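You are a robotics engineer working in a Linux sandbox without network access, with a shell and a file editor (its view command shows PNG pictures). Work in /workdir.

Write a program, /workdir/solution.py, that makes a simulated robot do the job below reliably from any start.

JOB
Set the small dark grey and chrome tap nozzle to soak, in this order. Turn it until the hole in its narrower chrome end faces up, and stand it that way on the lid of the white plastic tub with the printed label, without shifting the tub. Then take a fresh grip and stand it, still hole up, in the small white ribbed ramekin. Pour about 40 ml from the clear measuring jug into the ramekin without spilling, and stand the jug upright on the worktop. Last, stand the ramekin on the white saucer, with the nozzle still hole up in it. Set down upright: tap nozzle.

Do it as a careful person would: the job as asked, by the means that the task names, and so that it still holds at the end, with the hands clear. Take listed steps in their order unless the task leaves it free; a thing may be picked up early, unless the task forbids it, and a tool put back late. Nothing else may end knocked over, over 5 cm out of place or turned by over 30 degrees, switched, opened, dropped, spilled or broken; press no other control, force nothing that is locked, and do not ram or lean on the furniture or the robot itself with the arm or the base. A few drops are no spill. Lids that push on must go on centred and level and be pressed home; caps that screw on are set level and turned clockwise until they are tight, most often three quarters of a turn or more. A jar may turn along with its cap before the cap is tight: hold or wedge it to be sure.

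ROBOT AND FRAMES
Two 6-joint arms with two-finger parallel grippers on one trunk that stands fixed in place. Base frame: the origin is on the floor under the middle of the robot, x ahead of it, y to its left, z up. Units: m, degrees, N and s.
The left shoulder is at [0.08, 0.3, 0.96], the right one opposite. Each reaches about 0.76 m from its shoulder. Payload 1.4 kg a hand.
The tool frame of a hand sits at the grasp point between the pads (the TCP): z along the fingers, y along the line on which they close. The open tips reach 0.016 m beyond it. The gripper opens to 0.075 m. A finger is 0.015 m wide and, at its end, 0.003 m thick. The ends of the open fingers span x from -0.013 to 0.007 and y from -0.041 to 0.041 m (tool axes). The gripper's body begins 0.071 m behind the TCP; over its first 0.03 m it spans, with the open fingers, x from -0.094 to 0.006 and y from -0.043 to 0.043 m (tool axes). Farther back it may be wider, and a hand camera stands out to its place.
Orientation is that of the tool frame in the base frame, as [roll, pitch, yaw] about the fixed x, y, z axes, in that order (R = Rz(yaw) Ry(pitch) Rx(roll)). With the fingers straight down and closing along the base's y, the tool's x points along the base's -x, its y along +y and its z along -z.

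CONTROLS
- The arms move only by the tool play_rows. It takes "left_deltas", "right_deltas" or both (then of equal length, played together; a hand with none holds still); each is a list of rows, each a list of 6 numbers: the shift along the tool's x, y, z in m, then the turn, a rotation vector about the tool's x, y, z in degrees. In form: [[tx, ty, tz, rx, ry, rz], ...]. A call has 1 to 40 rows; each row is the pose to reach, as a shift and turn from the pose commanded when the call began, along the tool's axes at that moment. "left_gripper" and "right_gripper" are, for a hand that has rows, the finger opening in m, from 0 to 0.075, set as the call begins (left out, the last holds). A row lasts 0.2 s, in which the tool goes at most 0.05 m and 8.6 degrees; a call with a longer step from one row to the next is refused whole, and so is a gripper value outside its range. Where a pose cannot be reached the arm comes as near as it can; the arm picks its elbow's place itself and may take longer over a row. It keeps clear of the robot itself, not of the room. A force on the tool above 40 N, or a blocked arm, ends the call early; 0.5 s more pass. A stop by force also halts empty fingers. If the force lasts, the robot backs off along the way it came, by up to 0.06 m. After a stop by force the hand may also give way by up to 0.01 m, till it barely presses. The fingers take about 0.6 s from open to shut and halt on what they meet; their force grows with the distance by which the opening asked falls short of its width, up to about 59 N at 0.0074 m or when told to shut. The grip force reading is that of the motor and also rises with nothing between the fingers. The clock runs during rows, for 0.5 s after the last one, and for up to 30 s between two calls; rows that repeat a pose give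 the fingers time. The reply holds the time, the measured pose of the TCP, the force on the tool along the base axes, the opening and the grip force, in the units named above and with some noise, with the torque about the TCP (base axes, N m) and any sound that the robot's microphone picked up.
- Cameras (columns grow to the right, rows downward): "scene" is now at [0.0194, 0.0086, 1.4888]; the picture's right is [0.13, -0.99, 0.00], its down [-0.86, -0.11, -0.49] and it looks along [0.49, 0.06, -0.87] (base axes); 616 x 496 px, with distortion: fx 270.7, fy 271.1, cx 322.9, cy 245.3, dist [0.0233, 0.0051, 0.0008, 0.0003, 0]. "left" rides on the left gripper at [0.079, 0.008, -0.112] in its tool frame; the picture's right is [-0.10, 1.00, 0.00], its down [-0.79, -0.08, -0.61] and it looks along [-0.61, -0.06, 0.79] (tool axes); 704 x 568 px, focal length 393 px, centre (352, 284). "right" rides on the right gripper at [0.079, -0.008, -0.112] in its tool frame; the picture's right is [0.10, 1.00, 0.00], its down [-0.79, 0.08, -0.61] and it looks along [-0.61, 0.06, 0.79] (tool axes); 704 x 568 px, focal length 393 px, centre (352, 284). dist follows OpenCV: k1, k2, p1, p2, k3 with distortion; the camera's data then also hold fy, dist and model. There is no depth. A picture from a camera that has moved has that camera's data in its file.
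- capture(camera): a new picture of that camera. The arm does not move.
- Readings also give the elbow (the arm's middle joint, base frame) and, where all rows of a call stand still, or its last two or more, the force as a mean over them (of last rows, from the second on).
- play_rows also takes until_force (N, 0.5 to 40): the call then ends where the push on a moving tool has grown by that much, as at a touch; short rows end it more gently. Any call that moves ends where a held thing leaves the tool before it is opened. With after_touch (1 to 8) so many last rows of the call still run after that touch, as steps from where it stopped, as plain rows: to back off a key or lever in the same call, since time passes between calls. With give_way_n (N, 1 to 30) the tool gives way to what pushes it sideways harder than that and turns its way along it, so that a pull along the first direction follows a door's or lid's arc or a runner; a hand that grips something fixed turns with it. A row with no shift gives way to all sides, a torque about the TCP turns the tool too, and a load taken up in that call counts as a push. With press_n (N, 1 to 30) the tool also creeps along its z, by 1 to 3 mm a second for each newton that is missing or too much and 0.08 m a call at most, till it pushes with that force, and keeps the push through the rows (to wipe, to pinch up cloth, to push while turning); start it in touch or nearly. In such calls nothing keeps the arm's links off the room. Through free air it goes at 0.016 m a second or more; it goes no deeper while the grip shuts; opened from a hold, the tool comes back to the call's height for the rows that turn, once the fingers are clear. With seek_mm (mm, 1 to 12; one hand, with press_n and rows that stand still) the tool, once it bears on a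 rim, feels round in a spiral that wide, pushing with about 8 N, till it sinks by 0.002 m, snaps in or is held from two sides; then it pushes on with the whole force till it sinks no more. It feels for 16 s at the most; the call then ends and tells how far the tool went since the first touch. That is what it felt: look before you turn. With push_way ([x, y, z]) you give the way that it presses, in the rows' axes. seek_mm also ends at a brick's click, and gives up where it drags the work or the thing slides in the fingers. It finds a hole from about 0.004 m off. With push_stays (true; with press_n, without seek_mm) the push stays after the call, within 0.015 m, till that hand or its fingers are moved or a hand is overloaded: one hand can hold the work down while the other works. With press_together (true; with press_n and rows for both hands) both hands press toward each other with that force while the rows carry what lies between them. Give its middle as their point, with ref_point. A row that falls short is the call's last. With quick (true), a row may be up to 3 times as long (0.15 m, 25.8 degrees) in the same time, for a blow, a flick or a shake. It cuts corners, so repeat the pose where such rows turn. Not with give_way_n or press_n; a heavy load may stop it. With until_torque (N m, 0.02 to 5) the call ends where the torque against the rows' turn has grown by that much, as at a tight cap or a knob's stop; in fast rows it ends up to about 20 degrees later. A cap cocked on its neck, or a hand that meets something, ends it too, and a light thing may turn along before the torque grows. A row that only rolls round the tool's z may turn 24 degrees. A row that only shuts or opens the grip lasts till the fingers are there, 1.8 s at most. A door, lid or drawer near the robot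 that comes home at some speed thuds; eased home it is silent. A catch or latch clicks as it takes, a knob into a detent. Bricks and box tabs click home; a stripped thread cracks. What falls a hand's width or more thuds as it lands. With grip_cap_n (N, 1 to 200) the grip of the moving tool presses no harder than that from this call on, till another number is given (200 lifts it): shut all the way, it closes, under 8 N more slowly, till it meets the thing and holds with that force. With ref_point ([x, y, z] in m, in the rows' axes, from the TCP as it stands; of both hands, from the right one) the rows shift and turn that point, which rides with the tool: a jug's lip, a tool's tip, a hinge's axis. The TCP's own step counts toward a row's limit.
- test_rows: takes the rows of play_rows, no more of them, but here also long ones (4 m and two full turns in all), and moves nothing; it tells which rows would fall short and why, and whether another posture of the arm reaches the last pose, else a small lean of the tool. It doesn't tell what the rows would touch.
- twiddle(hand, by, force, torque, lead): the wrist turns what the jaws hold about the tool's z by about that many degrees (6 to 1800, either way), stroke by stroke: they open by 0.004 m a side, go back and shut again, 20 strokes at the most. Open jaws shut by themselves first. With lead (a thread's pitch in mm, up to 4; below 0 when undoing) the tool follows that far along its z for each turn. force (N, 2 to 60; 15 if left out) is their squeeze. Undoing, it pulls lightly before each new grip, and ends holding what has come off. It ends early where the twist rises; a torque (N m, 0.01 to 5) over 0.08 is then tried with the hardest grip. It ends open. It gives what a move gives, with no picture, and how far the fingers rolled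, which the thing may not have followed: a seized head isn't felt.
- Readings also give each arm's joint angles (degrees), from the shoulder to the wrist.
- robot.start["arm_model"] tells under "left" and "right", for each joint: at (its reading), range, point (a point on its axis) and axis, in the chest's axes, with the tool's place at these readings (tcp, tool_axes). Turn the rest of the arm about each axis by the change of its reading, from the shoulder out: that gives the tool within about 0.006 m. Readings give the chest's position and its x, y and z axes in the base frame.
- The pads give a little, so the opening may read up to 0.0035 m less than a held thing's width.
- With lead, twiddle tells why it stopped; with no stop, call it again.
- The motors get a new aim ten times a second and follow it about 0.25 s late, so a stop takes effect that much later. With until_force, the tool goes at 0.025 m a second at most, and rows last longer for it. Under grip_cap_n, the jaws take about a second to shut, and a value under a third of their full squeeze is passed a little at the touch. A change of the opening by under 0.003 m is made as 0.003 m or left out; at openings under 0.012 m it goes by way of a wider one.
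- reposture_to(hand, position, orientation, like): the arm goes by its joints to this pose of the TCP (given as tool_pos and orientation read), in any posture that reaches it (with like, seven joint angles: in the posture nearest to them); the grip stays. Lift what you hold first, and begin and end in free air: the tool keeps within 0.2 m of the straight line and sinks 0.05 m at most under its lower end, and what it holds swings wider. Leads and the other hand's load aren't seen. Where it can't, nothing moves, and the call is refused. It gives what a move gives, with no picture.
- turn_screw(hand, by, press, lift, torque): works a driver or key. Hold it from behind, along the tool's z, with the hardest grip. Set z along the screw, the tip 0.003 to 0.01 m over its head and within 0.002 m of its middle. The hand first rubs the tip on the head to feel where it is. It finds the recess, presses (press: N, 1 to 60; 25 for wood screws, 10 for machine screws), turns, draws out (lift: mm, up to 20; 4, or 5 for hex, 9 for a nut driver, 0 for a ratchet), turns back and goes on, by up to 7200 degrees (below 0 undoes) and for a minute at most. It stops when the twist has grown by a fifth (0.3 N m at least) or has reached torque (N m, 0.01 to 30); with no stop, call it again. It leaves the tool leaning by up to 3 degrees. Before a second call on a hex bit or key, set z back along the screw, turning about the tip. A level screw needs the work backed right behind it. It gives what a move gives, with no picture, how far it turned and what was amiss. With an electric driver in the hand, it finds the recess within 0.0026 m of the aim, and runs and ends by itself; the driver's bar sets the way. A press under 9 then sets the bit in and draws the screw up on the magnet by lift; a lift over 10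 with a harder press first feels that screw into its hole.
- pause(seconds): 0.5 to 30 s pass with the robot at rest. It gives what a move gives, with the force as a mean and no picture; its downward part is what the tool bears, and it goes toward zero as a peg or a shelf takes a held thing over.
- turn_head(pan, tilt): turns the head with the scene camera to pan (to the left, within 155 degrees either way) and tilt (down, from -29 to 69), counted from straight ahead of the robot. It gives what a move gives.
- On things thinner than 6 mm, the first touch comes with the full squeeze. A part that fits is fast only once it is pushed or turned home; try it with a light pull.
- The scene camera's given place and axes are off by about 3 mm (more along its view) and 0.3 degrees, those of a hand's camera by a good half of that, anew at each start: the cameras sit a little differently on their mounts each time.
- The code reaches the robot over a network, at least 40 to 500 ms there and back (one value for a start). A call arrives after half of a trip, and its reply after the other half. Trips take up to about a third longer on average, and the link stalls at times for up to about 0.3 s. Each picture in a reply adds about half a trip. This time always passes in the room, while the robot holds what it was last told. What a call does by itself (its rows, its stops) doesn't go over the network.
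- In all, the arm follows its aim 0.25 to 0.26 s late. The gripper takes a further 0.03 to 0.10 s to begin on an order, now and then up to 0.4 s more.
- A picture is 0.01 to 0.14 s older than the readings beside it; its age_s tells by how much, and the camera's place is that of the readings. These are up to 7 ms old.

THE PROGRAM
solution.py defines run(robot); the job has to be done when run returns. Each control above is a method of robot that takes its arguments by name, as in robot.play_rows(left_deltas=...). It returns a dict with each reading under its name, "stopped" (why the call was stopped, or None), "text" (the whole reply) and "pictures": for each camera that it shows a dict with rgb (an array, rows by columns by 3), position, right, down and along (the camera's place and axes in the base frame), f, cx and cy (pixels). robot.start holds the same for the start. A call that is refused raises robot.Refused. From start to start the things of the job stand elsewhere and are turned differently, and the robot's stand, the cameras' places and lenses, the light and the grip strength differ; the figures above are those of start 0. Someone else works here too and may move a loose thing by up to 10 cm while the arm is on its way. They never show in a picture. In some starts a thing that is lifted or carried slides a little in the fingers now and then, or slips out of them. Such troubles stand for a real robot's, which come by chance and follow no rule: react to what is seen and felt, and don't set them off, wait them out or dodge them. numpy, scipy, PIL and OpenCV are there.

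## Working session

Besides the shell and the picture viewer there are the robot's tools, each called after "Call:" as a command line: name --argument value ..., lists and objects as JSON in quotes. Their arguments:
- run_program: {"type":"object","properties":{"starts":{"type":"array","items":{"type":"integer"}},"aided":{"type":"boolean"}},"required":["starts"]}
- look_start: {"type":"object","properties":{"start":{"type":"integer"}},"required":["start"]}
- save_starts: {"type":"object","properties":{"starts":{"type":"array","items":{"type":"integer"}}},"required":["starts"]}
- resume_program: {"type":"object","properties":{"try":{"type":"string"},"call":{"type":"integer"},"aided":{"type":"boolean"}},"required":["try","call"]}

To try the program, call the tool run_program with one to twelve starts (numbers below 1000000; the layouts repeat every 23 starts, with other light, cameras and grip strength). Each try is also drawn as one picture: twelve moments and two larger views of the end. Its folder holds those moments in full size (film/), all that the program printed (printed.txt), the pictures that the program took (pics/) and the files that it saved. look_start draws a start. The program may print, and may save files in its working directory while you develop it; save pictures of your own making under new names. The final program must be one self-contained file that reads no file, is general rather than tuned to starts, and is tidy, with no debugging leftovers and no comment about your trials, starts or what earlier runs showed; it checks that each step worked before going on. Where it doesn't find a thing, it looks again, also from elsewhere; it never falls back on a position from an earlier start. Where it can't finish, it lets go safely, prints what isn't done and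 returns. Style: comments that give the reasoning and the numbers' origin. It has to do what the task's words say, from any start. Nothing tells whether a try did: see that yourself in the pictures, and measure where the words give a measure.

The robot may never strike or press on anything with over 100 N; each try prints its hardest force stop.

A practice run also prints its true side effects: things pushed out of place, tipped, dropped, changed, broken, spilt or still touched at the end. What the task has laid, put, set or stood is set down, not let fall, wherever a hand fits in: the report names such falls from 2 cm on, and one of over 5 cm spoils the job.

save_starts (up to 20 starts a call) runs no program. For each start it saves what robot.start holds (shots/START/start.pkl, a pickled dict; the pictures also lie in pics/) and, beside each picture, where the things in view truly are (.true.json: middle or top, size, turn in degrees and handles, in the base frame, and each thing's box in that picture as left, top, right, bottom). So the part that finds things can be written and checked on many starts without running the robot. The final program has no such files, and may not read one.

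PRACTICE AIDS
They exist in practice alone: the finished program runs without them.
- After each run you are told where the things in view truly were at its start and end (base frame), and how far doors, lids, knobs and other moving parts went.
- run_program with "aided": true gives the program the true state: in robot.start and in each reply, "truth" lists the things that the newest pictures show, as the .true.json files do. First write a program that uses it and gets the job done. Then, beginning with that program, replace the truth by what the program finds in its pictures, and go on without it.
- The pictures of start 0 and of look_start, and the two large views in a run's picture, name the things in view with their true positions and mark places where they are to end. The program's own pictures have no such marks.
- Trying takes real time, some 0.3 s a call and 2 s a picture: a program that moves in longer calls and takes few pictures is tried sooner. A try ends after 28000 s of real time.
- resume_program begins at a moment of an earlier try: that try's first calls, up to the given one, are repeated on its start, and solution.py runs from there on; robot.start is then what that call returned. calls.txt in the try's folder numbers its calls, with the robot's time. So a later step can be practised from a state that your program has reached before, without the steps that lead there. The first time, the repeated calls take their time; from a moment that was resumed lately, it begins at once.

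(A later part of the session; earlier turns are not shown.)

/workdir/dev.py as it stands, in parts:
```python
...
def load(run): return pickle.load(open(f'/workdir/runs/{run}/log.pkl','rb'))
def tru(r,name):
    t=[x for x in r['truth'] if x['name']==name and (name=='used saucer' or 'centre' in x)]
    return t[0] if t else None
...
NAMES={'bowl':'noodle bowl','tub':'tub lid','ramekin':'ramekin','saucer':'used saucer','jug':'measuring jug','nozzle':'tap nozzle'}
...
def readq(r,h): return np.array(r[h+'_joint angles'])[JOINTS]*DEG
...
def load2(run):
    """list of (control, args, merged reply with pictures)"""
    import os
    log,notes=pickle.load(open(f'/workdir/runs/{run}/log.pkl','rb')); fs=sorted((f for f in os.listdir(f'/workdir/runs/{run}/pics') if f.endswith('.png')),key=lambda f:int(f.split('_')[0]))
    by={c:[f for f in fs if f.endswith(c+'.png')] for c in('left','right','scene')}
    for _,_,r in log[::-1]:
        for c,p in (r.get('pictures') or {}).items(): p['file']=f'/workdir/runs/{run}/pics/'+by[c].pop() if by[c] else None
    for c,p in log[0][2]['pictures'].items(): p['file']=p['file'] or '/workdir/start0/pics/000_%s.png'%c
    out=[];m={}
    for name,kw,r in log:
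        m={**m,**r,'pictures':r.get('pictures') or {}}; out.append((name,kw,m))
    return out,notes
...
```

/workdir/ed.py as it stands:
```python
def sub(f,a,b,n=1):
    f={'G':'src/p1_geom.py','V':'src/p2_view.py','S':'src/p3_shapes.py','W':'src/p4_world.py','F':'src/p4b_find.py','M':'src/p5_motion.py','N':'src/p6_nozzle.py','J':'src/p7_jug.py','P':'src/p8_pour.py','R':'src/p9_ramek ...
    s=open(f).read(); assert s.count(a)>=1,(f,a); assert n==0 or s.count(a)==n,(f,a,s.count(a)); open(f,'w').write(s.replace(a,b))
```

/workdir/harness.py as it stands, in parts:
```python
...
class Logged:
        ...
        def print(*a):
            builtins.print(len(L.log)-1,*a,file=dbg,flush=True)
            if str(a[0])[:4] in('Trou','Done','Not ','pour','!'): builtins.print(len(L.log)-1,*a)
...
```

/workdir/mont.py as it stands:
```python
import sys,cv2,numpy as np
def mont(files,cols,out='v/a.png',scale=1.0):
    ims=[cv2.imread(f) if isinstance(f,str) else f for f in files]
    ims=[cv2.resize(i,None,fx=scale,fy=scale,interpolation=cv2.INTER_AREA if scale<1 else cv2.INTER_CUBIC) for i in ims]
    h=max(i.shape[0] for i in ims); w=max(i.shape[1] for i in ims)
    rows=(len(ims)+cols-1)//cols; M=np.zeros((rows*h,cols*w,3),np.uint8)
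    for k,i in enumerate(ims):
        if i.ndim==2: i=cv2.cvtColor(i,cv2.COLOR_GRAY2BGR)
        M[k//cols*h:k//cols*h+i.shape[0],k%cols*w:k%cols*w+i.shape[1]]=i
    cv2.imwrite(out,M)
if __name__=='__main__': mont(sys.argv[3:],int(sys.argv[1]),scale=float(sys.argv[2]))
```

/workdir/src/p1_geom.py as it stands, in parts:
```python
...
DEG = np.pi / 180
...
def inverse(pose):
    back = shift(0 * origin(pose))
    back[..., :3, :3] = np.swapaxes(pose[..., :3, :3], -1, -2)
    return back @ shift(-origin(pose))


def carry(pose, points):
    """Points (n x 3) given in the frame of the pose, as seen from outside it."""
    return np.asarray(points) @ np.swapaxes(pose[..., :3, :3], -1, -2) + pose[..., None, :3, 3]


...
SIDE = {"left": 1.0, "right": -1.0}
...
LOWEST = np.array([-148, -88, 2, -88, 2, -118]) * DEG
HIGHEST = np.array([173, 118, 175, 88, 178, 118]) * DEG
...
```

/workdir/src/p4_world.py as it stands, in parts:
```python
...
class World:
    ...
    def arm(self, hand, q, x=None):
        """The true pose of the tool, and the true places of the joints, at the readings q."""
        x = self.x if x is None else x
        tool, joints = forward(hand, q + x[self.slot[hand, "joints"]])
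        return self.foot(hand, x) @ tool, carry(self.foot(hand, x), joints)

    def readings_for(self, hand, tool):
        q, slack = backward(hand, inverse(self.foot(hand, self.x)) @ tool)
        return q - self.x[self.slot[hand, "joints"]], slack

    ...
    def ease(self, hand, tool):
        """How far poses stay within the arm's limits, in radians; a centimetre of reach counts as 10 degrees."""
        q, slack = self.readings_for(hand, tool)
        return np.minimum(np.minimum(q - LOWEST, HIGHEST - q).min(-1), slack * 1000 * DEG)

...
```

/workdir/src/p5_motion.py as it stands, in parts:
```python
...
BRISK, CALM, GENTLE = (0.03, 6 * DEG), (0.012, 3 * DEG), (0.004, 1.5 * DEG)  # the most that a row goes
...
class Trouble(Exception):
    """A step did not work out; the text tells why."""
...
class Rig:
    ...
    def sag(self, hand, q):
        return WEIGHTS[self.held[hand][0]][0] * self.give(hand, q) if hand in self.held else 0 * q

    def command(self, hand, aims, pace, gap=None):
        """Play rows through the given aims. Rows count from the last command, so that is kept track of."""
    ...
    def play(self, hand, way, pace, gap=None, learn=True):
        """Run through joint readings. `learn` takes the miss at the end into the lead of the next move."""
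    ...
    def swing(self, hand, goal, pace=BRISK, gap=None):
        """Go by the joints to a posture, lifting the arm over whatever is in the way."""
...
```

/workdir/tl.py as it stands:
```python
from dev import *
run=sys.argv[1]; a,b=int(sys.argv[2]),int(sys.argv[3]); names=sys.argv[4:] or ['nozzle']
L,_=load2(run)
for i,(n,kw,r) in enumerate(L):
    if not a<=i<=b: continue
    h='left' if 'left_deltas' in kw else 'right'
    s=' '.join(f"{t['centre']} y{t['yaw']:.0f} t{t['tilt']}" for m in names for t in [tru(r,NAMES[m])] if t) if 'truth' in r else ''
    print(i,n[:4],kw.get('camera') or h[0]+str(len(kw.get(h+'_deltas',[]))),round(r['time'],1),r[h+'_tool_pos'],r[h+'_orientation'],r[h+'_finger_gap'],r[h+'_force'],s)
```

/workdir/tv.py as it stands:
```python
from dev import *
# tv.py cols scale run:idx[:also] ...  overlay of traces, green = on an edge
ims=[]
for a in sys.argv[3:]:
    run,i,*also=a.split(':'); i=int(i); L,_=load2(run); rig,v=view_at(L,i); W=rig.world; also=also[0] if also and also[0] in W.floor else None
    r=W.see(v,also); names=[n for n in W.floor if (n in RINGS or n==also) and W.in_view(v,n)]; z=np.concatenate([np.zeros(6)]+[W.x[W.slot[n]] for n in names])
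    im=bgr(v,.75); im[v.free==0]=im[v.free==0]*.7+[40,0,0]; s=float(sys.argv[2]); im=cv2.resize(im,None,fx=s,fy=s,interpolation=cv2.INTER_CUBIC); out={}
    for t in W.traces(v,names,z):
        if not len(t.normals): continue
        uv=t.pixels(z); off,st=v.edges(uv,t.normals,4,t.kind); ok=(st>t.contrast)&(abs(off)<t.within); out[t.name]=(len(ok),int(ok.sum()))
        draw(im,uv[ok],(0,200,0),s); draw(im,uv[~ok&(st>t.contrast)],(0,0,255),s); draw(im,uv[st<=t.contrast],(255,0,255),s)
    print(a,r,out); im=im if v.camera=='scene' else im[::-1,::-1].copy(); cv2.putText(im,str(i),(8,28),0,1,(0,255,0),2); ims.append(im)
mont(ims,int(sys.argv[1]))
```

View /workdir/runs/021_start102/film.png

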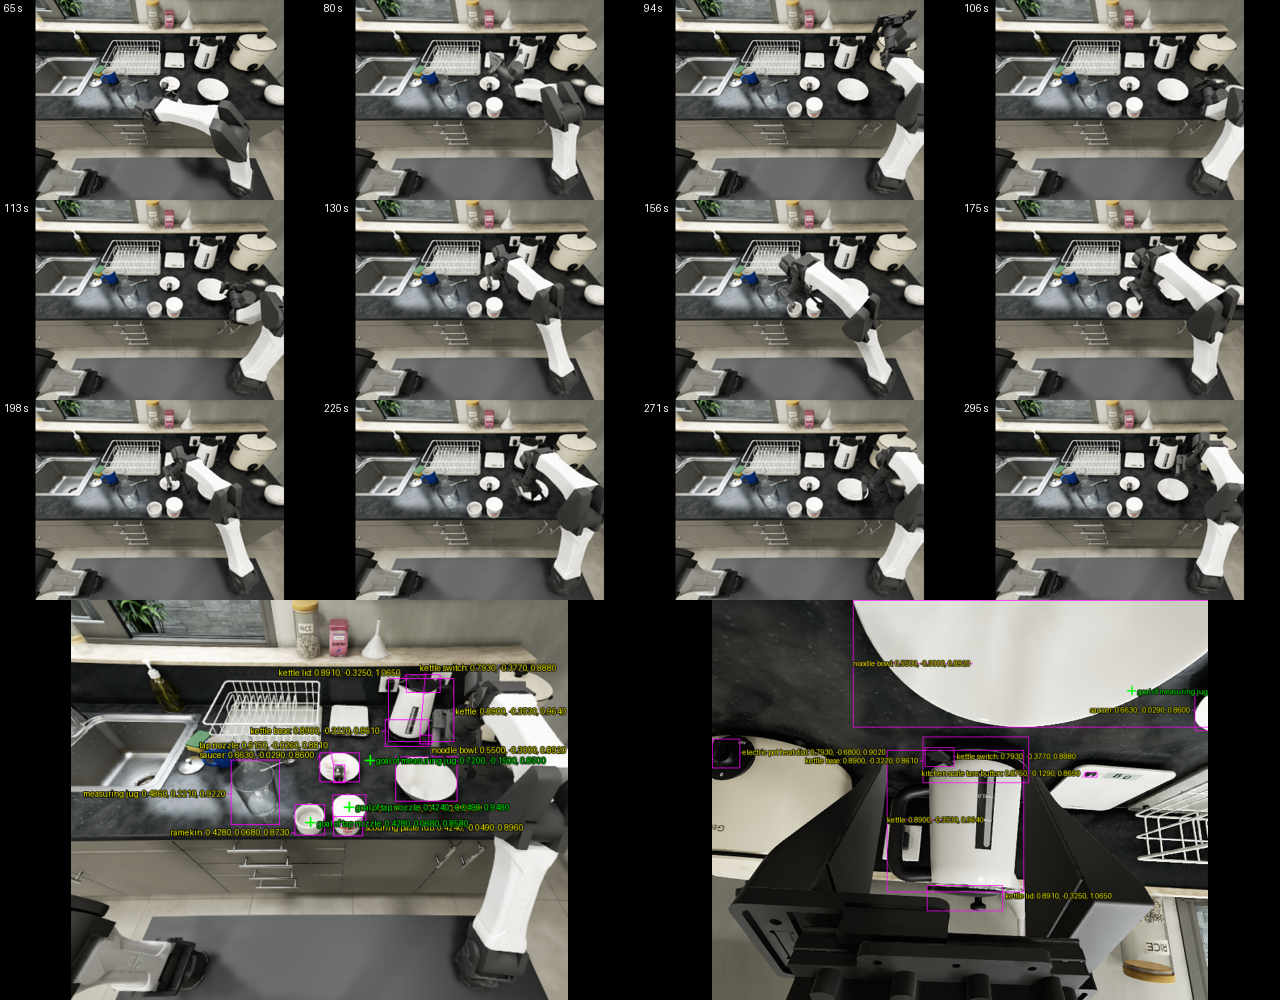

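```bash
cd /workdir && python3 - <<'EOF'
from dev import *
L,_=load2('021_start102')
for i,(n,kw,r) in enumerate(L):
    if 27<=i<=57:
        st=pickle.loads(L[i+1][2]['state']) if L[i+1][2].get('state') else None
        print(i,n[:4],len(kw.get('right_deltas',[])),r['right_joint angles'],r['right_tool_pos'],(st['aim']['right']/DEG).round(0) if st else None, r.get('stopped'))
EOF
```

```text
27 paus 0 [59.1, 28.9, 0.0, 86.4, 61.4, 158.2, -91.0] [0.4126, -0.0436, 1.0456] [ 59.  29.  86.  61. 159. -91.] None
28 capt 0 [59.1, 28.9, 0.0, 86.4, 61.4, 158.2, -91.0] [0.4126, -0.0436, 1.0456] [  25.   31.   93.  -39.   72. -116.] None
29 play 40 [25.0, 30.4, 0.0, 92.7, -37.3, 72.7, -115.3] [0.6297, -0.0214, 1.1414] [  -2.   54.   98. -115.    6. -134.] None
30 play 40 [19.2, 33.1, 0.0, 93.6, -55.8, 58.2, -117.5] [0.6209, -0.0473, 1.1786] [  -2.   58.   98. -115.    6. -134.] None
31 play 4 [21.5, 33.1, 0.0, 98.9, -58.2, 59.9, -115.6] [0.6093, -0.0311, 1.1459] [  -2.   58.   98. -115.    6. -134.] None
32 play 3 [21.5, 33.0, 0.0, 99.0, -59.5, 60.0, -115.3] [0.6073, -0.0322, 1.1515] [  -2.   58.   98. -115.    6. -134.] None
33 play 2 [21.5, 33.0, 0.0, 99.0, -59.5, 60.0, -115.3] [0.6072, -0.0322, 1.1519] [   4.   41.  112. -102.   24. -125.] None
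34 play 16 [20.6, 35.5, 0.0, 77.0, -35.3, 72.3, -96.1] [0.6755, -0.0585, 1.1959] [36. 11. 85. 57. 90.  2.] None
35 play 35 [20.6, 61.3, 0.0, 17.9, 7.6, 82.1, -77.1] [0.7462, -0.0626, 1.1966] [36. 11. 85. 57. 90.  2.] None
36 paus 0 [20.6, 60.2, 0.0, 19.6, 6.9, 82.1, -77.1] [0.7448, -0.063, 1.1977] [36. 11. 85. 57. 90.  2.] None
37 capt 0 [20.6, 60.2, 0.0, 19.6, 6.9, 82.1, -77.1] [0.7448, -0.063, 1.1977] [-35.  23.  55.  41.  86. -36.] None
38 play 40 [26.3, 62.6, 0.0, 15.2, -7.6, 70.7, -97.8] [0.6904, 0.0266, 1.2807] [-85. -10.  85.  70.  90.   0.] None
39 play 17 [-8.6, 24.9, 0.0, 77.1, -38.9, 85.3, -9.1] [0.6709, -0.3855, 1.2781] [-85. -10.  85.  70.  90.   0.] None
40 turn 0 [-8.6, 24.8, 0.0, 77.1, -38.9, 85.4, -9.1] [0.6708, -0.3856, 1.278] [-85. -10.  85.  70.  90.   0.] None
41 capt 0 [-8.6, 24.8, 0.0, 77.1, -38.9, 85.4, -9.1] [0.6708, -0.3856, 1.278] [30. 13. 84. 44. 90.  0.] None
42 play 40 [10.7, 38.6, 0.0, 93.8, -87.4, 54.8, -29.0] [0.6256, -0.1134, 1.1754] [36. 11. 85. 57. 90.  2.] None
43 play 4 [11.9, 41.7, 0.0, 95.0, -79.3, 60.1, -40.6] [0.6556, -0.1149, 1.1171] [36. 11. 85. 57. 90.  2.] None
44 paus 0 [12.0, 41.7, 0.0, 95.1, -79.3, 60.2, -40.6] [0.6555, -0.1145, 1.1166] [36. 11. 85. 57. 90.  2.] None
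45 capt 0 [12.0, 41.7, 0.0, 95.1, -79.3, 60.2, -40.6] [0.6555, -0.1145, 1.1166] [-42.  12.  89.   4.  77. -18.] None
46 play 40 [11.6, 43.3, 0.0, 94.4, -87.1, 57.8, -40.6] [0.6438, -0.1145, 1.1314] [-85. -10.  85.  70.  90.   0.] None
47 play 16 [-25.0, 33.5, 0.0, 128.0, -86.3, 74.7, 15.1] [0.5679, -0.4761, 0.9845] [-85. -10.  85.  70.  90.   0.] None
48 turn 0 [-25.0, 33.5, 0.0, 128.1, -86.3, 74.7, 15.1] [0.5678, -0.4761, 0.9846] [-85. -10.  85.  70.  90.   0.] None
49 capt 0 [-25.0, 33.5, 0.0, 128.1, -86.3, 74.7, 15.1] [0.5678, -0.4761, 0.9846] [22. 12. 94. 24. 87.  4.] None
50 play 40 [-24.0, 34.1, 0.0, 128.1, -88.0, 74.7, 15.0] [0.5704, -0.4671, 0.986] [36. 11. 84. 57. 90.  1.] None
51 play 6 [-10.8, 20.7, 0.0, 140.0, -72.9, 81.2, -5.1] [0.5466, -0.3707, 0.9605] [36. 11. 84. 57. 90.  1.] None
52 paus 0 [-10.8, 20.7, 0.0, 140.0, -72.7, 81.2, -5.1] [0.5465, -0.3706, 0.9601] [36. 11. 84. 57. 90.  1.] None
53 capt 0 [-10.8, 20.7, 0.0, 140.0, -72.7, 81.2, -5.1] [0.5465, -0.3706, 0.9601] [-85. -10.  85.  70.  90.   0.] None
54 play 39 [-13.4, 22.5, 0.0, 141.6, -82.5, 80.5, -1.5] [0.5409, -0.3871, 0.9763] [-15.   8. 149. -75.  79.  -1.] stopped in row 4 (right hand): the force on the tool passed its limit at 40 N (the readings are from after the stop); the commanded pose is now the measured one
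55 play 8 [-14.4, 9.2, 0.0, 148.8, -75.3, 79.7, -1.5] [0.504, -0.3844, 1.0024] [36. 12. 84. 57. 90.  2.] None
56 play 23 [35.9, 12.8, 0.0, 83.9, 57.2, 89.0, 1.9] [0.3777, -0.0644, 1.0137] [36. 12. 84. 57. 90.  2.] None
57 paus 0 [35.9, 12.8, 0.0, 83.9, 57.1, 88.9, 1.9] [0.3778, -0.0645, 1.0136] [36. 12. 84. 57. 90.  2.] None
```

```bash
cd /workdir && sed -n 28,36p runs/021_start102/calls.txt | cut -c1-400; python3 - <<'EOF'
from dev import *
L,_=load('021_start102')
print({k:v for k,v in L[30][2].items() if k not in('state','truth','pictures')})
print({k:v for k,v in L[27][2].items() if k not in('state','truth','pictures')}.keys())
EOF
```

```text
28 64.9 s capture
29 73.6 s play_rows
30 75.5 s play_rows
31 76.9 s play_rows
32 78.2 s play_rows
33 79.6 s play_rows
34 83.4 s play_rows
35 85.3 s play_rows
36 86.6 s pause
{'stopped': None, 'time': 75.5, 'left_tool_pos': [0.0845, 0.5971, 1.1193], 'left_orientation': [180.0, 34.8, -94.8], 'left_force': [0.3, -0.6, -0.4], 'left_ft_torque': [0.05, 0.03, -0.01], 'left_finger_gap': 0.075, 'left_gripper_force': 0.0, 'left_joint angles': [-85.3, -9.6, 0.0, 84.6, 70.2, 89.9, -0.1], 'left_elbow': [0.058, 0.2759, 1.22], 'right_tool_pos': [0.6209, -0.0473, 1.1786], 'right_orientation': [-70.0, -36.1, -49.7], 'right_force': [1.3, 0.0, 1.4], 'right_ft_torque': [-0.03, 0.07, -0.04], 'right_finger_gap': 0.0316, 'right_gripper_force': 35.5, 'right_joint angles': [19.2, 33.1, 0.0, 93.6, -55.8, 58.2, -117.5], 'right_elbow': [0.215, -0.2462, 1.181], 'right hand out of reach, approached as far as the arm can': 'row 7 (row 7: joint 6 at its end (1 is at the shoulder); short by 0.007 m and 4.0 degrees)', "right joints allow a turn about the tool's z of": [230.0, 0.0], 'chest position': [0.0, 0.0, 0.96], 'chest axes': [[1.0, 0.0, 0.0], [0.0, 1.0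, 0.0], [0.0, 0.0, 1.0]], 'head pan, tilt': [0.0, 52.1]}
dict_keys(['stopped', 'time', 'left_tool_pos', 'left_orientation', 'left_force', 'left_mean force', 'left_ft_torque', 'left_finger_gap', 'left_gripper_force', 'left_joint angles', 'left_elbow', 'right_tool_pos', 'right_orientation', 'right_force', 'right_mean force', 'right_ft_torque', 'right_finger_gap', 'right_gripper_force', 'right_joint angles', 'right_elbow', 'chest position', 'chest axes', 'head pan, tilt'])
```

```bash
cd /workdir && python3 - <<'EOF'
from dev import *
import collections,os
keys=collections.defaultdict(list)
for d in sorted(os.listdir('runs')):
    try: L,_=load(d)
    except Exception as e: continue
    for i,e in enumerate(L):
        try:
            for k in e[2]: keys[k].append((d,i,e[2][k]))
        except Exception: pass
for k,v in keys.items():
    if len(v)<400: print(k,len(v),[(a,b,str(c)[:110]) for a,b,c in v[:8]])
    else: print(k,len(v))
print(collections.Counter(str(c)[:60] for a,b,c in keys['stopped']))
EOF
```

```text
stopped 3283
time 2310
left_tool_pos 2310
left_orientation 2310
left_force 2310
left_ft_torque 2310
left_finger_gap 2310
left_gripper_force 2310
left_joint angles 2310
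left_elbow 2310
right_tool_pos 2310
right_orientation 2310
right_force 2310
right_ft_torque 2310
right_finger_gap 2310
right_gripper_force 2310
right_joint angles 2310
right_elbow 2310
chest position 2310
chest axes 2310
head pan, tilt 2310
truth 3283
pictures 3283
arm_model 24 [('007_start6', 0, "{'left': {'at': [-0.25, 7.9, 0.0, 118.2, 53.77, 90.6, -0.17], 'range': [[-148.0, 173.0], [-88.0, 118.0], [0.0,"), ('008_start0', 0, "{'left': {'at': [0.32, 7.3, 0.0, 117.32, 55.9, 90.39, -0.23], 'range': [[-148.0, 173.0], [-88.0, 118.0], [0.0,"), ('008_start21', 0, "{'left': {'at': [-0.32, 26.66, 0.0, 93.29, 59.84, 90.35, -0.24], 'range': [[-148.0, 173.0], [-88.0, 118.0], [0"), ('009_start0', 0, "{'left': {'at': [0.32, 7.3, 0.0, 117.32, 55.9, 90.39, -0.23], 'range': [[-148.0, 173.0], [-88.0, 118.0], [0.0,"), ('010_start0', 0, "{'left': {'at': [0.32, 7.3, 0.0, 117.32, 55.9, 90.39, -0.23], 'range': [[-148.0, 173.0], [-88.0, 118.0], [0.0,"), ('010_start1', 0, "{'left': {'at': [11.07, 7.55, 0.0, 118.64, 53.57, 89.65, 11.02], 'range': [[-148.0, 173.0], [-88.0, 118.0], [0"), ('011_start0', 0, "{'left': {'at': [0.32, 7.3, 0.0, 117.32, 55.9, 90.39, -0.23], 'range': [[-148.0, 173.0], [-88.0, 118.0], [0.0,"), ('011_start6', 0, "{'left': {'at': [-0.25, 7.9, 0.0, 118.2, 53.77, 90.6, -0.17], 'range': [[-148.0, 173.0], [-88.0, 118.0], [0.0,")]
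left joints allow a turn about the tool's z of 733
right joints allow a turn about the tool's z of 1187
taken 973
left_mean force 412
right_mean force 412
left hand out of reach, approached as far as the arm can 3 [('007_start6', 75, 'row 6 (row 6: the arm would meet the other arm; short by 0.008 m and 3.0 degrees)'), ('015_start6', 76, 'row 6 (row 6: joint 6 at its end (1 is at the shoulder); short by 0.004 m and 2.0 degrees)'), ('016_start6', 117, 'row 8 (row 8: joint 6 at its end (1 is at the shoulder); short by 0.004 m and 2.0 degrees)')]
state 3179
stopped in row 8 (right hand) 1 [('008_start0', 26, 'the held thing left the tool; the commanded pose is now the measured one')]
heard 3 [('013_start6', 162, 'thud'), ('014_start6', 130, 'thud'), ('021_start102', 32, 'thud')]
right hand out of reach, approached as far as the arm can 7 [('021_start102', 30, 'row 7 (row 7: joint 6 at its end (1 is at the shoulder); short by 0.007 m and 4.0 degrees)'), ('021_start102', 35, 'row 7 (row 7: the arm is stretched; short by 0.02 m and 6.0 degrees)'), ('021_start102', 38, 'row 8 (row 8: the arm is stretched; short by 0.013 m and 3.0 degrees)'), ('021_start102', 42, 'row 12 (row 12: joint 4 at its end (1 is at the shoulder); short by 0.01 m and 2.0 degrees)'), ('021_start102', 46, 'row 4 (row 4: joint 4 at its end (1 is at the shoulder); short by 0.016 m and 6.0 degrees)'), ('021_start102', 50, 'row 2 (row 2: joint 4 at its end (1 is at the shoulder); short by 0.008 m and 2.0 degrees)'), ('021_start102', 54, 'row 4 (row 4: joint 4 at its end (1 is at the shoulder); short by 0.01 m and 2.0 degrees)')]
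stops so far 60 [('021_start102', 54, '1, the hardest at 40 N'), ('021_start102', 55, '1, the hardest at 40 N'), ('021_start102', 56, '1, the hardest at 40 N'), ('021_start102', 57, '1, the hardest at 40 N'), ('021_start102', 59, '1, the hardest at 40 N'), ('021_start102', 60, '1, the hardest at 40 N'), ('021_start102', 62, '1, the hardest at 40 N'), ('021_start102', 63, '1, the hardest at 40 N')]
stopped in row 4 (right hand) 1 [('021_start102', 54, 'the force on the tool passed its limit at 40 N (the readings are from after the stop); the commanded pose is n')]
Counter({'None': 3281, 'stopped in row 8 (right hand): the held thing left the tool;': 1, 'stopped in row 4 (right hand): the force on the tool passed ': 1})
```

```bash
cd /workdir && python3 - <<'EOF'
from dev import *
for run,c in (('015_start6',76),('016_start6',117)):
    L,_=load(run)
    print(L[0][2].get('arm_model',{}).get('left',{}).get('range'))
    for i in range(c-3,c+4):
        n,kw,r=L[i]
        st=pickle.loads(L[i+1][2]['state']) if L[i+1][2].get('state') else None
        print(i,n[:4],len(kw.get('left_deltas',[])),r.get('left_joint angles'),r.get('left_tool_pos'),(st['aim']['left']/DEG).round(0) if st else None,list(st['held']) if st else '')
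EOF
```

```text
[[-148.0, 173.0], [-88.0, 118.0], [0.0, 0.0], [2.0, 175.0], [-88.0, 88.0], [2.0, 178.0], [-118.0, 118.0]]
73 play 11 [-7.3, -10.4, 0.0, 141.5, -16.1, 97.0, 8.0] [0.4502, 0.3641, 0.9631] [ -7. -12. 140. -20.  97.   9.] ['left']
74 play 19 [-26.0, 7.6, 0.0, 112.3, 9.1, 40.0, -27.5] [0.4923, 0.3836, 0.9973] [-26.   7. 111.   8.  37. -26.] ['left']
75 play 40 [5.7, -19.9, 0.0, 155.1, -56.7, 86.8, -103.7] [0.4421, 0.2957, 1.1354] [-26.   7. 111.   8.  37. -26.] ['left']
76 play 7 [8.2, -12.8, 0.0, 160.9, -74.7, 87.3, -116.2] [0.4291, 0.2786, 1.1286] [   9.  -11.  162.  -81.   87. -120.] ['left']
77 paus 0 [8.3, -12.7, 0.0, 161.0, -74.8, 87.3, -116.2] [0.429, 0.2784, 1.128] [   9.  -11.  162.  -81.   87. -120.] ['left']Traceback (most recent call last):
  File "<stdin>", line 7, in <module>
IndexError: list index out of range
```

```bash
cd /workdir && python3 tl.py 008_start0 18 30 nozzle; cat runs/008_start0/printed.txt | head -30; python3 - <<'EOF'
from dev import *
for run in ('008_start0','009_start0','010_start0'):
    L,_=load(run)
    for i,(n,kw,r) in enumerate(L[:40]):
        if 'right_gripper' in kw and kw['right_gripper']<.01: print(run,i,kw.get('grip_cap_n'),r['right_finger_gap'],r['right_gripper_force'])
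EOF
```

```text
18 play r3 48.3 [0.5478, -0.3174, 0.9012] [172.3, 0.4, 83.0] 0.044 [-6.3, 1.4, -0.5] [0.555, -0.302, 0.876] y159 t95
19 play r1 49.4 [0.5508, -0.3174, 0.9011] [171.6, 0.7, 83.1] 0.044 [-5.2, 1.3, -0.6] [0.555, -0.302, 0.876] y159 t95
20 capt right 49.4 [0.5508, -0.3174, 0.9011] [171.6, 0.7, 83.1] 0.044 [-5.2, 1.3, -0.6] [0.555, -0.302, 0.876] y159 t95
21 play r10 52.8 [0.5538, -0.3151, 0.8941] [170.7, 0.6, 83.5] 0.044 [2.0, -1.7, 5.6] [0.554, -0.303, 0.878] y149 t98
22 play r5 54.6 [0.5549, -0.3153, 0.8829] [170.9, 0.5, 83.0] 0.0439 [-5.3, 0.1, 3.6] [0.553, -0.307, 0.882] y130 t105
23 play r2 56.5 [0.5538, -0.3151, 0.8819] [171.3, 0.5, 83.0] 0.0319 [1.7, -1.4, 6.4] [0.554, -0.306, 0.882] y138 t103
24 play r13 59.9 [0.547, -0.3082, 0.8983] [173.4, -0.6, 83.4] 0.0319 [-6.8, 0.9, -3.2] [0.547, -0.297, 0.898] y139 t105
25 capt right 59.9 [0.547, -0.3082, 0.8983] [173.4, -0.6, 83.4] 0.0319 [-6.8, 0.9, -3.2] [0.547, -0.297, 0.898] y139 t105
26 play r40 63.8 [0.5507, -0.3064, 0.9609] [165.9, -1.1, 83.7] 0.0 [-0.3, -0.7, -0.4] [0.56, -0.3, 0.887] y-156 t0
14 nozzle bowl [(0.32142857142857145, array([ 0.5391, -0.2878, -0.0019]), False), (0.84375, array([ 0.5528, -0.2977, -1.6705]), True)]
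14 plan 95.0 9.0 0.0 0.9013878297992051 0.8952802448803402
16   reach ['bowl', 'nozzle'] [0.6402 0.2117 0.    ]
20   reach ['nozzle'] [0.6631 0.2811 0.    ]
23 gap 0.0319 nozzle:[0.554, -0.306, 0.882] y138 t103
25   hold [-2.1854 -0.02   -2.4063] [-0.2886  8.2486 -2.1039] {'nozzle': (97, 93)}
Traceback (most recent call last):
  File "solution.py", line 1346, in run
    try: job(L)
         ~~~^^^
  File "solution.py", line 1352, in job
    stand_nozzle(rig,'tub'); stand_nozzle(rig,'ramekin'); locate_nozzle(rig,'right'); rig.park('right')
    ~~~~~~~~~~~~^^^^^^^^^^^
  File "solution.py", line 1308, in stand_nozzle
    rig.travel(hand, raised_by(0.07, standing()), CALM)
    ~~~~~~~~~~^^^^^^^^^^^^^^^^^^^^^^^^^^^^^^^^^^^^^^^^^
  File "solution.py", line 1020, in travel
    self.swing(hand, self.world.readings_for(hand, goal)[0], pace, gap)
    ~~~~~~~~~~^^^^^^^^^^^^^^^^^^^^^^^^^^^^^^^^^^^^^^^^^^^^^^^^^^^^^^^^^
  File "solution.py", line 1017, in swing
    self.go(hand, ways(self.q(hand)), pace, gap)
    ~~~~~~~^^^^^^^^^^^^^^^^^^^^^^^^^^^^^^^^^^^^^
  File "solution.py", line 1000, in go
    self.play(hand, best[1], pace, gap)
    ~~~~~~~~~^^^^^^^^^^^^^^^^^^^^^^^^^^
  File "solution.py", line 927, in play
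    self.command(hand, way + self.sag(hand, way) + FRICTION * self.heading[hand] + self.rest[hand], pace, gap)
    ~~~~~~~~~~~~^^^^^^^^^^^^^^^^^^^^^^^^^^^^^^^^^^^^^^^^^^^^^^^^^^^^^^^^^^^^^^^^^^^^^^^^^^^^^^^^^^^^^^^^^^^^^^
  File "solution.py", line 919, in command
    raise Trouble(f"the {hand} arm was stopped: {stopped}")
008_start0 23 40 0.0319 34.9
```

```bash
cd /workdir && cat > sl.py <<'EOF'
# sl.py run... : how held things move in the hand (true centre in the estimated tool frame)
from dev import *
for run in sys.argv[1:]:
  for d in sorted(glob.glob(f'runs/{run}*')):
    L,_=load2(d[5:]); cur={}; out=[]
    for i,(n,kw,r) in enumerate(L[:-1]):
        s=L[i+1][2].get('state')
        if not s or 'truth' not in r: continue
        st=pickle.loads(s)
        for h in SIDE:
            if h in st['held']:
                name=st['held'][h][0]
                if h not in cur:
                    W=World.__new__(World); W.__dict__.update(st['world']); cur[h]=(name,W,[])
                t=tru(r,NAMES[name])
                if t and n=='play_rows':
                    T=cur[h][1].arm(h,readq(r,h))[0]; cur[h][2].append((i,carry(inverse(T),[t['centre']])[0]*1e3))
            elif h in cur:
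                name,_,p=cur.pop(h)
                if len(p)>2:
                    P=np.array([x for _,x in p]); j=np.linalg.norm(np.diff(P,axis=0),axis=1); k=j.argmax()
                    out.append(f"{name[:3]} {p[0][0]}-{p[-1][0]} tot{(P[-1]-P[0]).round().astype(int)} max{(P[k+1]-P[k]).round().astype(int)}@{p[k+1][0]}")
    print(d[5:]); print('   '+'\n   '.join(out))
EOF
python3 sl.py 009 010 011 017 018 019
```

```text
009_start0
   
010_start0
   
010_start1
   noz 35-44 tot[1 0 0] max[ 3 -2 -2]@37
   noz 60-72 tot[2 0 1] max[-1  2 -1]@70
011_start0
   noz 22-33 tot[-5  7  9] max[0 4 7]@24
   noz 50-62 tot[ 2 -1  0] max[ 1 -3  0]@55
011_start6
   noz 22-33 tot[-3  4  7] max[2 2 4]@24
   noz 50-59 tot[ 2 -4  0] max[ 2 -4  1]@52
017_start17
   noz 21-30 tot[4 1 9] max[ 5 -1  2]@23
   noz 46-54 tot[ 3 -1 -1] max[ 3 -2 -1]@48
   jug 76-82 tot[ 2 -2  1] max[ 1 -2  1]@77
   jug 101-153 tot[3 1 1] max[ 1 -5 -1]@105
   ram 172-184 tot[4 6 2] max[2 6 0]@175
018_start17
   noz 21-30 tot[4 1 9] max[ 5 -1  2]@23
   noz 46-54 tot[ 3 -1 -1] max[ 3 -2 -1]@48
   jug 76-82 tot[ 2 -2  1] max[ 1 -2  1]@77
   jug 101-153 tot[3 1 1] max[ 1 -5 -1]@105
   ram 172-184 tot[4 6 2] max[2 6 0]@175
019_start100
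   noz 23-35 tot[-1  0  1] max[-1 -2 -5]@31
   noz 54-64 tot[0 4 6] max[3 3 5]@56
   noz 83-92 tot[ 1 -3  0] max[ 1 -5  1]@85
   jug 122-178 tot[ 2 -1  2] max[ 2 -4  2]@130
   ram 200-209 tot[5 2 2] max[1 2 0]@203
019_start101
   noz 24-34 tot[-4  0  2] max[-2 -1  1]@25
   noz 54-63 tot[1 2 0] max[1 2 0]@56
   jug 89-94 tot[  0 -10   4] max[ -2 -11   2]@91
   jug 111-169 tot[2 0 2] max[-2 11 -3]@165
   ram 196-206 tot[5 0 0] max[ 4 -2  0]@199
019_start102
   noz 23-33 tot[-2  4  5] max[-1  1  2]@24
   noz 52-60 tot[0 1 2] max[-2 -2  0]@59
   jug 86-91 tot[4 9 1] max[2 6 0]@88
   jug 110-174 tot[1 2 1] max[-2 -4 -2]@167
   ram 196-205 tot[5 1 2] max[3 2 2]@197
019_start103
   noz 23-33 tot[-1  1  7] max[-2  0  2]@24
   noz 53-62 tot[ 0 -1  0] max[-1  2  0]@60
   jug 91-96 tot[1 7 2] max[0 7 0]@93
   jug 113-170 tot[2 0 0] max[ 3 -3  0]@122
   ram 192-203 tot[4 2 2] max[-3  3 -1]@203
019_start104
   noz 24-35 tot[0 3 6] max[2 1 2]@26
   noz 56-64 tot[ 2 -2 -1] max[ 1 -2 -1]@58
   jug 90-96 tot[-2  3  5] max[-4 -1  2]@92
   jug 113-173 tot[ 4 -1  2] max[4 0 1]@117
   ram 194-204 tot[6 2 6] max[4 2 4]@195
019_start105
   noz 25-35 tot[-6  1  2] max[-4 -1  1]@26
   noz 54-63 tot[ 1 -1  1] max[ 1 -3  2]@56
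   jug 91-148 tot[5 1 0] max[-3 10  4]@145
   ram 169-181 tot[4 4 1] max[2 4 0]@173
```

```bash
cd /workdir && python3 - <<'EOF'
from ed import sub
sub('M','''        stopped = reply.get("stopped")
''','''        stopped = reply.get("stopped") or next((key for key in reply if "out of reach" in key), None)
''')
sub('M','''    def follow(self, hand, path, pace=CALM, **options):
        if self.world.ease(hand, path).min() < -DEG:
            raise Trouble(f"the {hand} arm can't reach where it has to")
        self.play(hand, self.world.readings_for(hand, path)[0], pace, **options)
''','''    def postures(self, hand, poses):
        if self.world.ease(hand, poses).min() < -DEG:
            raise Trouble(f"the {hand} arm can't reach where it has to")
        return self.world.readings_for(hand, poses)[0]

    def follow(self, hand, path, pace=CALM, **options):
        self.play(hand, self.postures(hand, path), pace, **options)
''')
sub('M','''        self.swing(hand, self.world.readings_for(hand, goal)[0], pace, gap)''','''        self.swing(hand, self.postures(hand, goal), pace, gap)''')
sub('M','''        self.command(hand, way + self.sag(hand, way) + friction + self.rest[hand], pace, gap)''','''        aims = way + self.sag(hand, way) + friction + self.rest[hand]
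        self.command(hand, np.clip(aims, LOWEST, HIGHEST), pace, gap)''')
EOF
python3 tv.py 3 0.6 021_start102:61 021_start102:64 021_start102:67 021_start102:73 021_start102:98 021_start102:104 2>&1 | tail
```

```text
                                                              ~~~~~~~^^^^^
  File "/workdir/dev.py", line 67, in view_at
    rig=rig or rig_at(L,i-1); r=withpics(L[i][2]); rig.robot.capture=lambda camera:r; return rig,rig.view(list(r['pictures'])[0])
                                                                                                 ~~~~~~~~^^^^^^^^^^^^^^^^^^^^^^^^
  File "/workdir/src/p5_motion.py", line 351, in view
    view = View(camera, self.call("capture", camera=camera)["pictures"][camera])
                        ~~~~~~~~~^^^^^^^^^^^^^^^^^^^^^^^^^^
  File "/workdir/src/p5_motion.py", line 97, in call
    raise Trouble(f"a move was stopped: {stopped}")
dev.Trouble: a move was stopped: right hand out of reach, approached as far as the arm can
```

View /workdir/v/a.png

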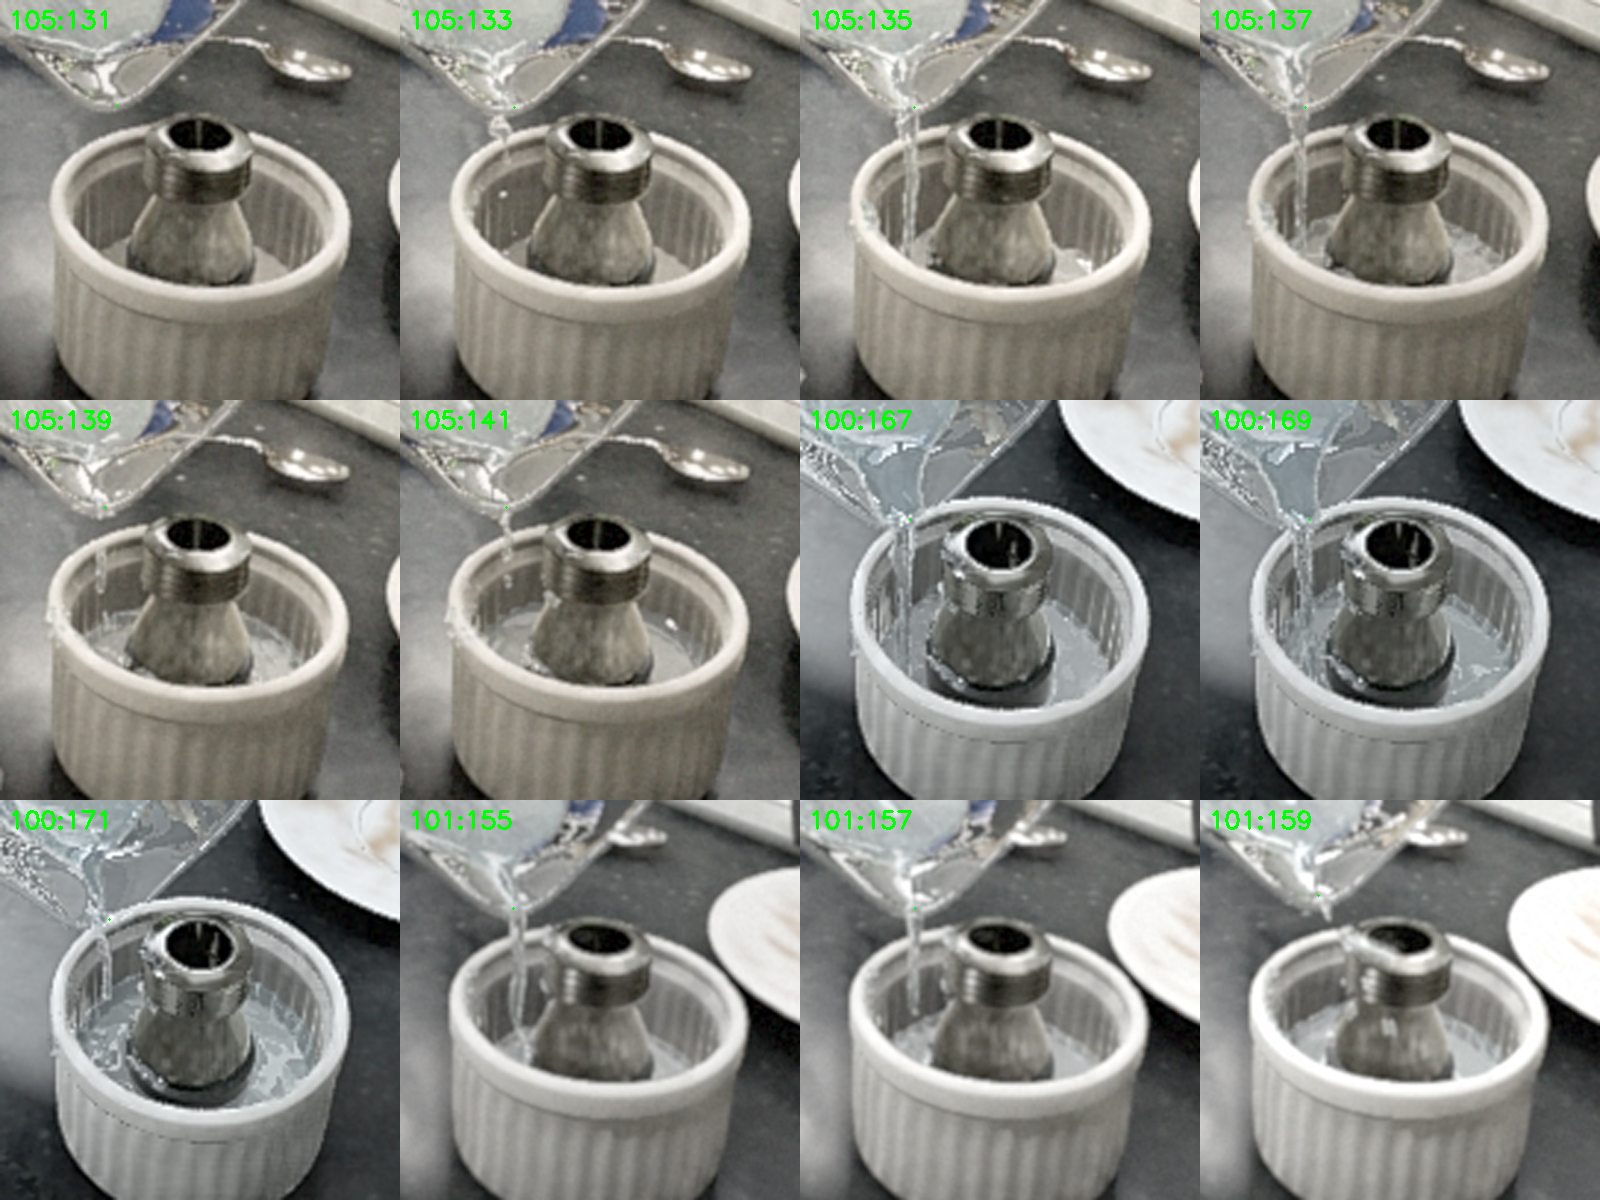

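```bash
cd /workdir && python3 - <<'EOF'
from ed import sub
sub('dev.py',"m={**m,**r,","m={**{k:v for k,v in m.items() if 'out of reach' not in k},**r,")
EOF
python3 tv.py 3 0.7 021_start102:61 021_start102:64 021_start102:67 021_start102:73 021_start102:98 021_start102:104 2>&1 | tail
```

```text
021_start102:61 {'saucer': True, 'ramekin': True} {'saucer': (138, 120), 'ramekin': (13, 13)}
021_start102:64 {'saucer': True} {'saucer': (142, 126)}
021_start102:67 {'saucer': True} {'saucer': (152, 137)}
021_start102:73 {'tub': True, 'ramekin': True} {'tub': (17, 13), 'ramekin': (159, 159)}
021_start102:98 {'saucer': True, 'tub': True, 'ramekin': True} {'saucer': (135, 125), 'tub': (20, 20), 'ramekin': (85, 85)}
021_start102:104 {'saucer': True} {'saucer': (165, 154)}
```

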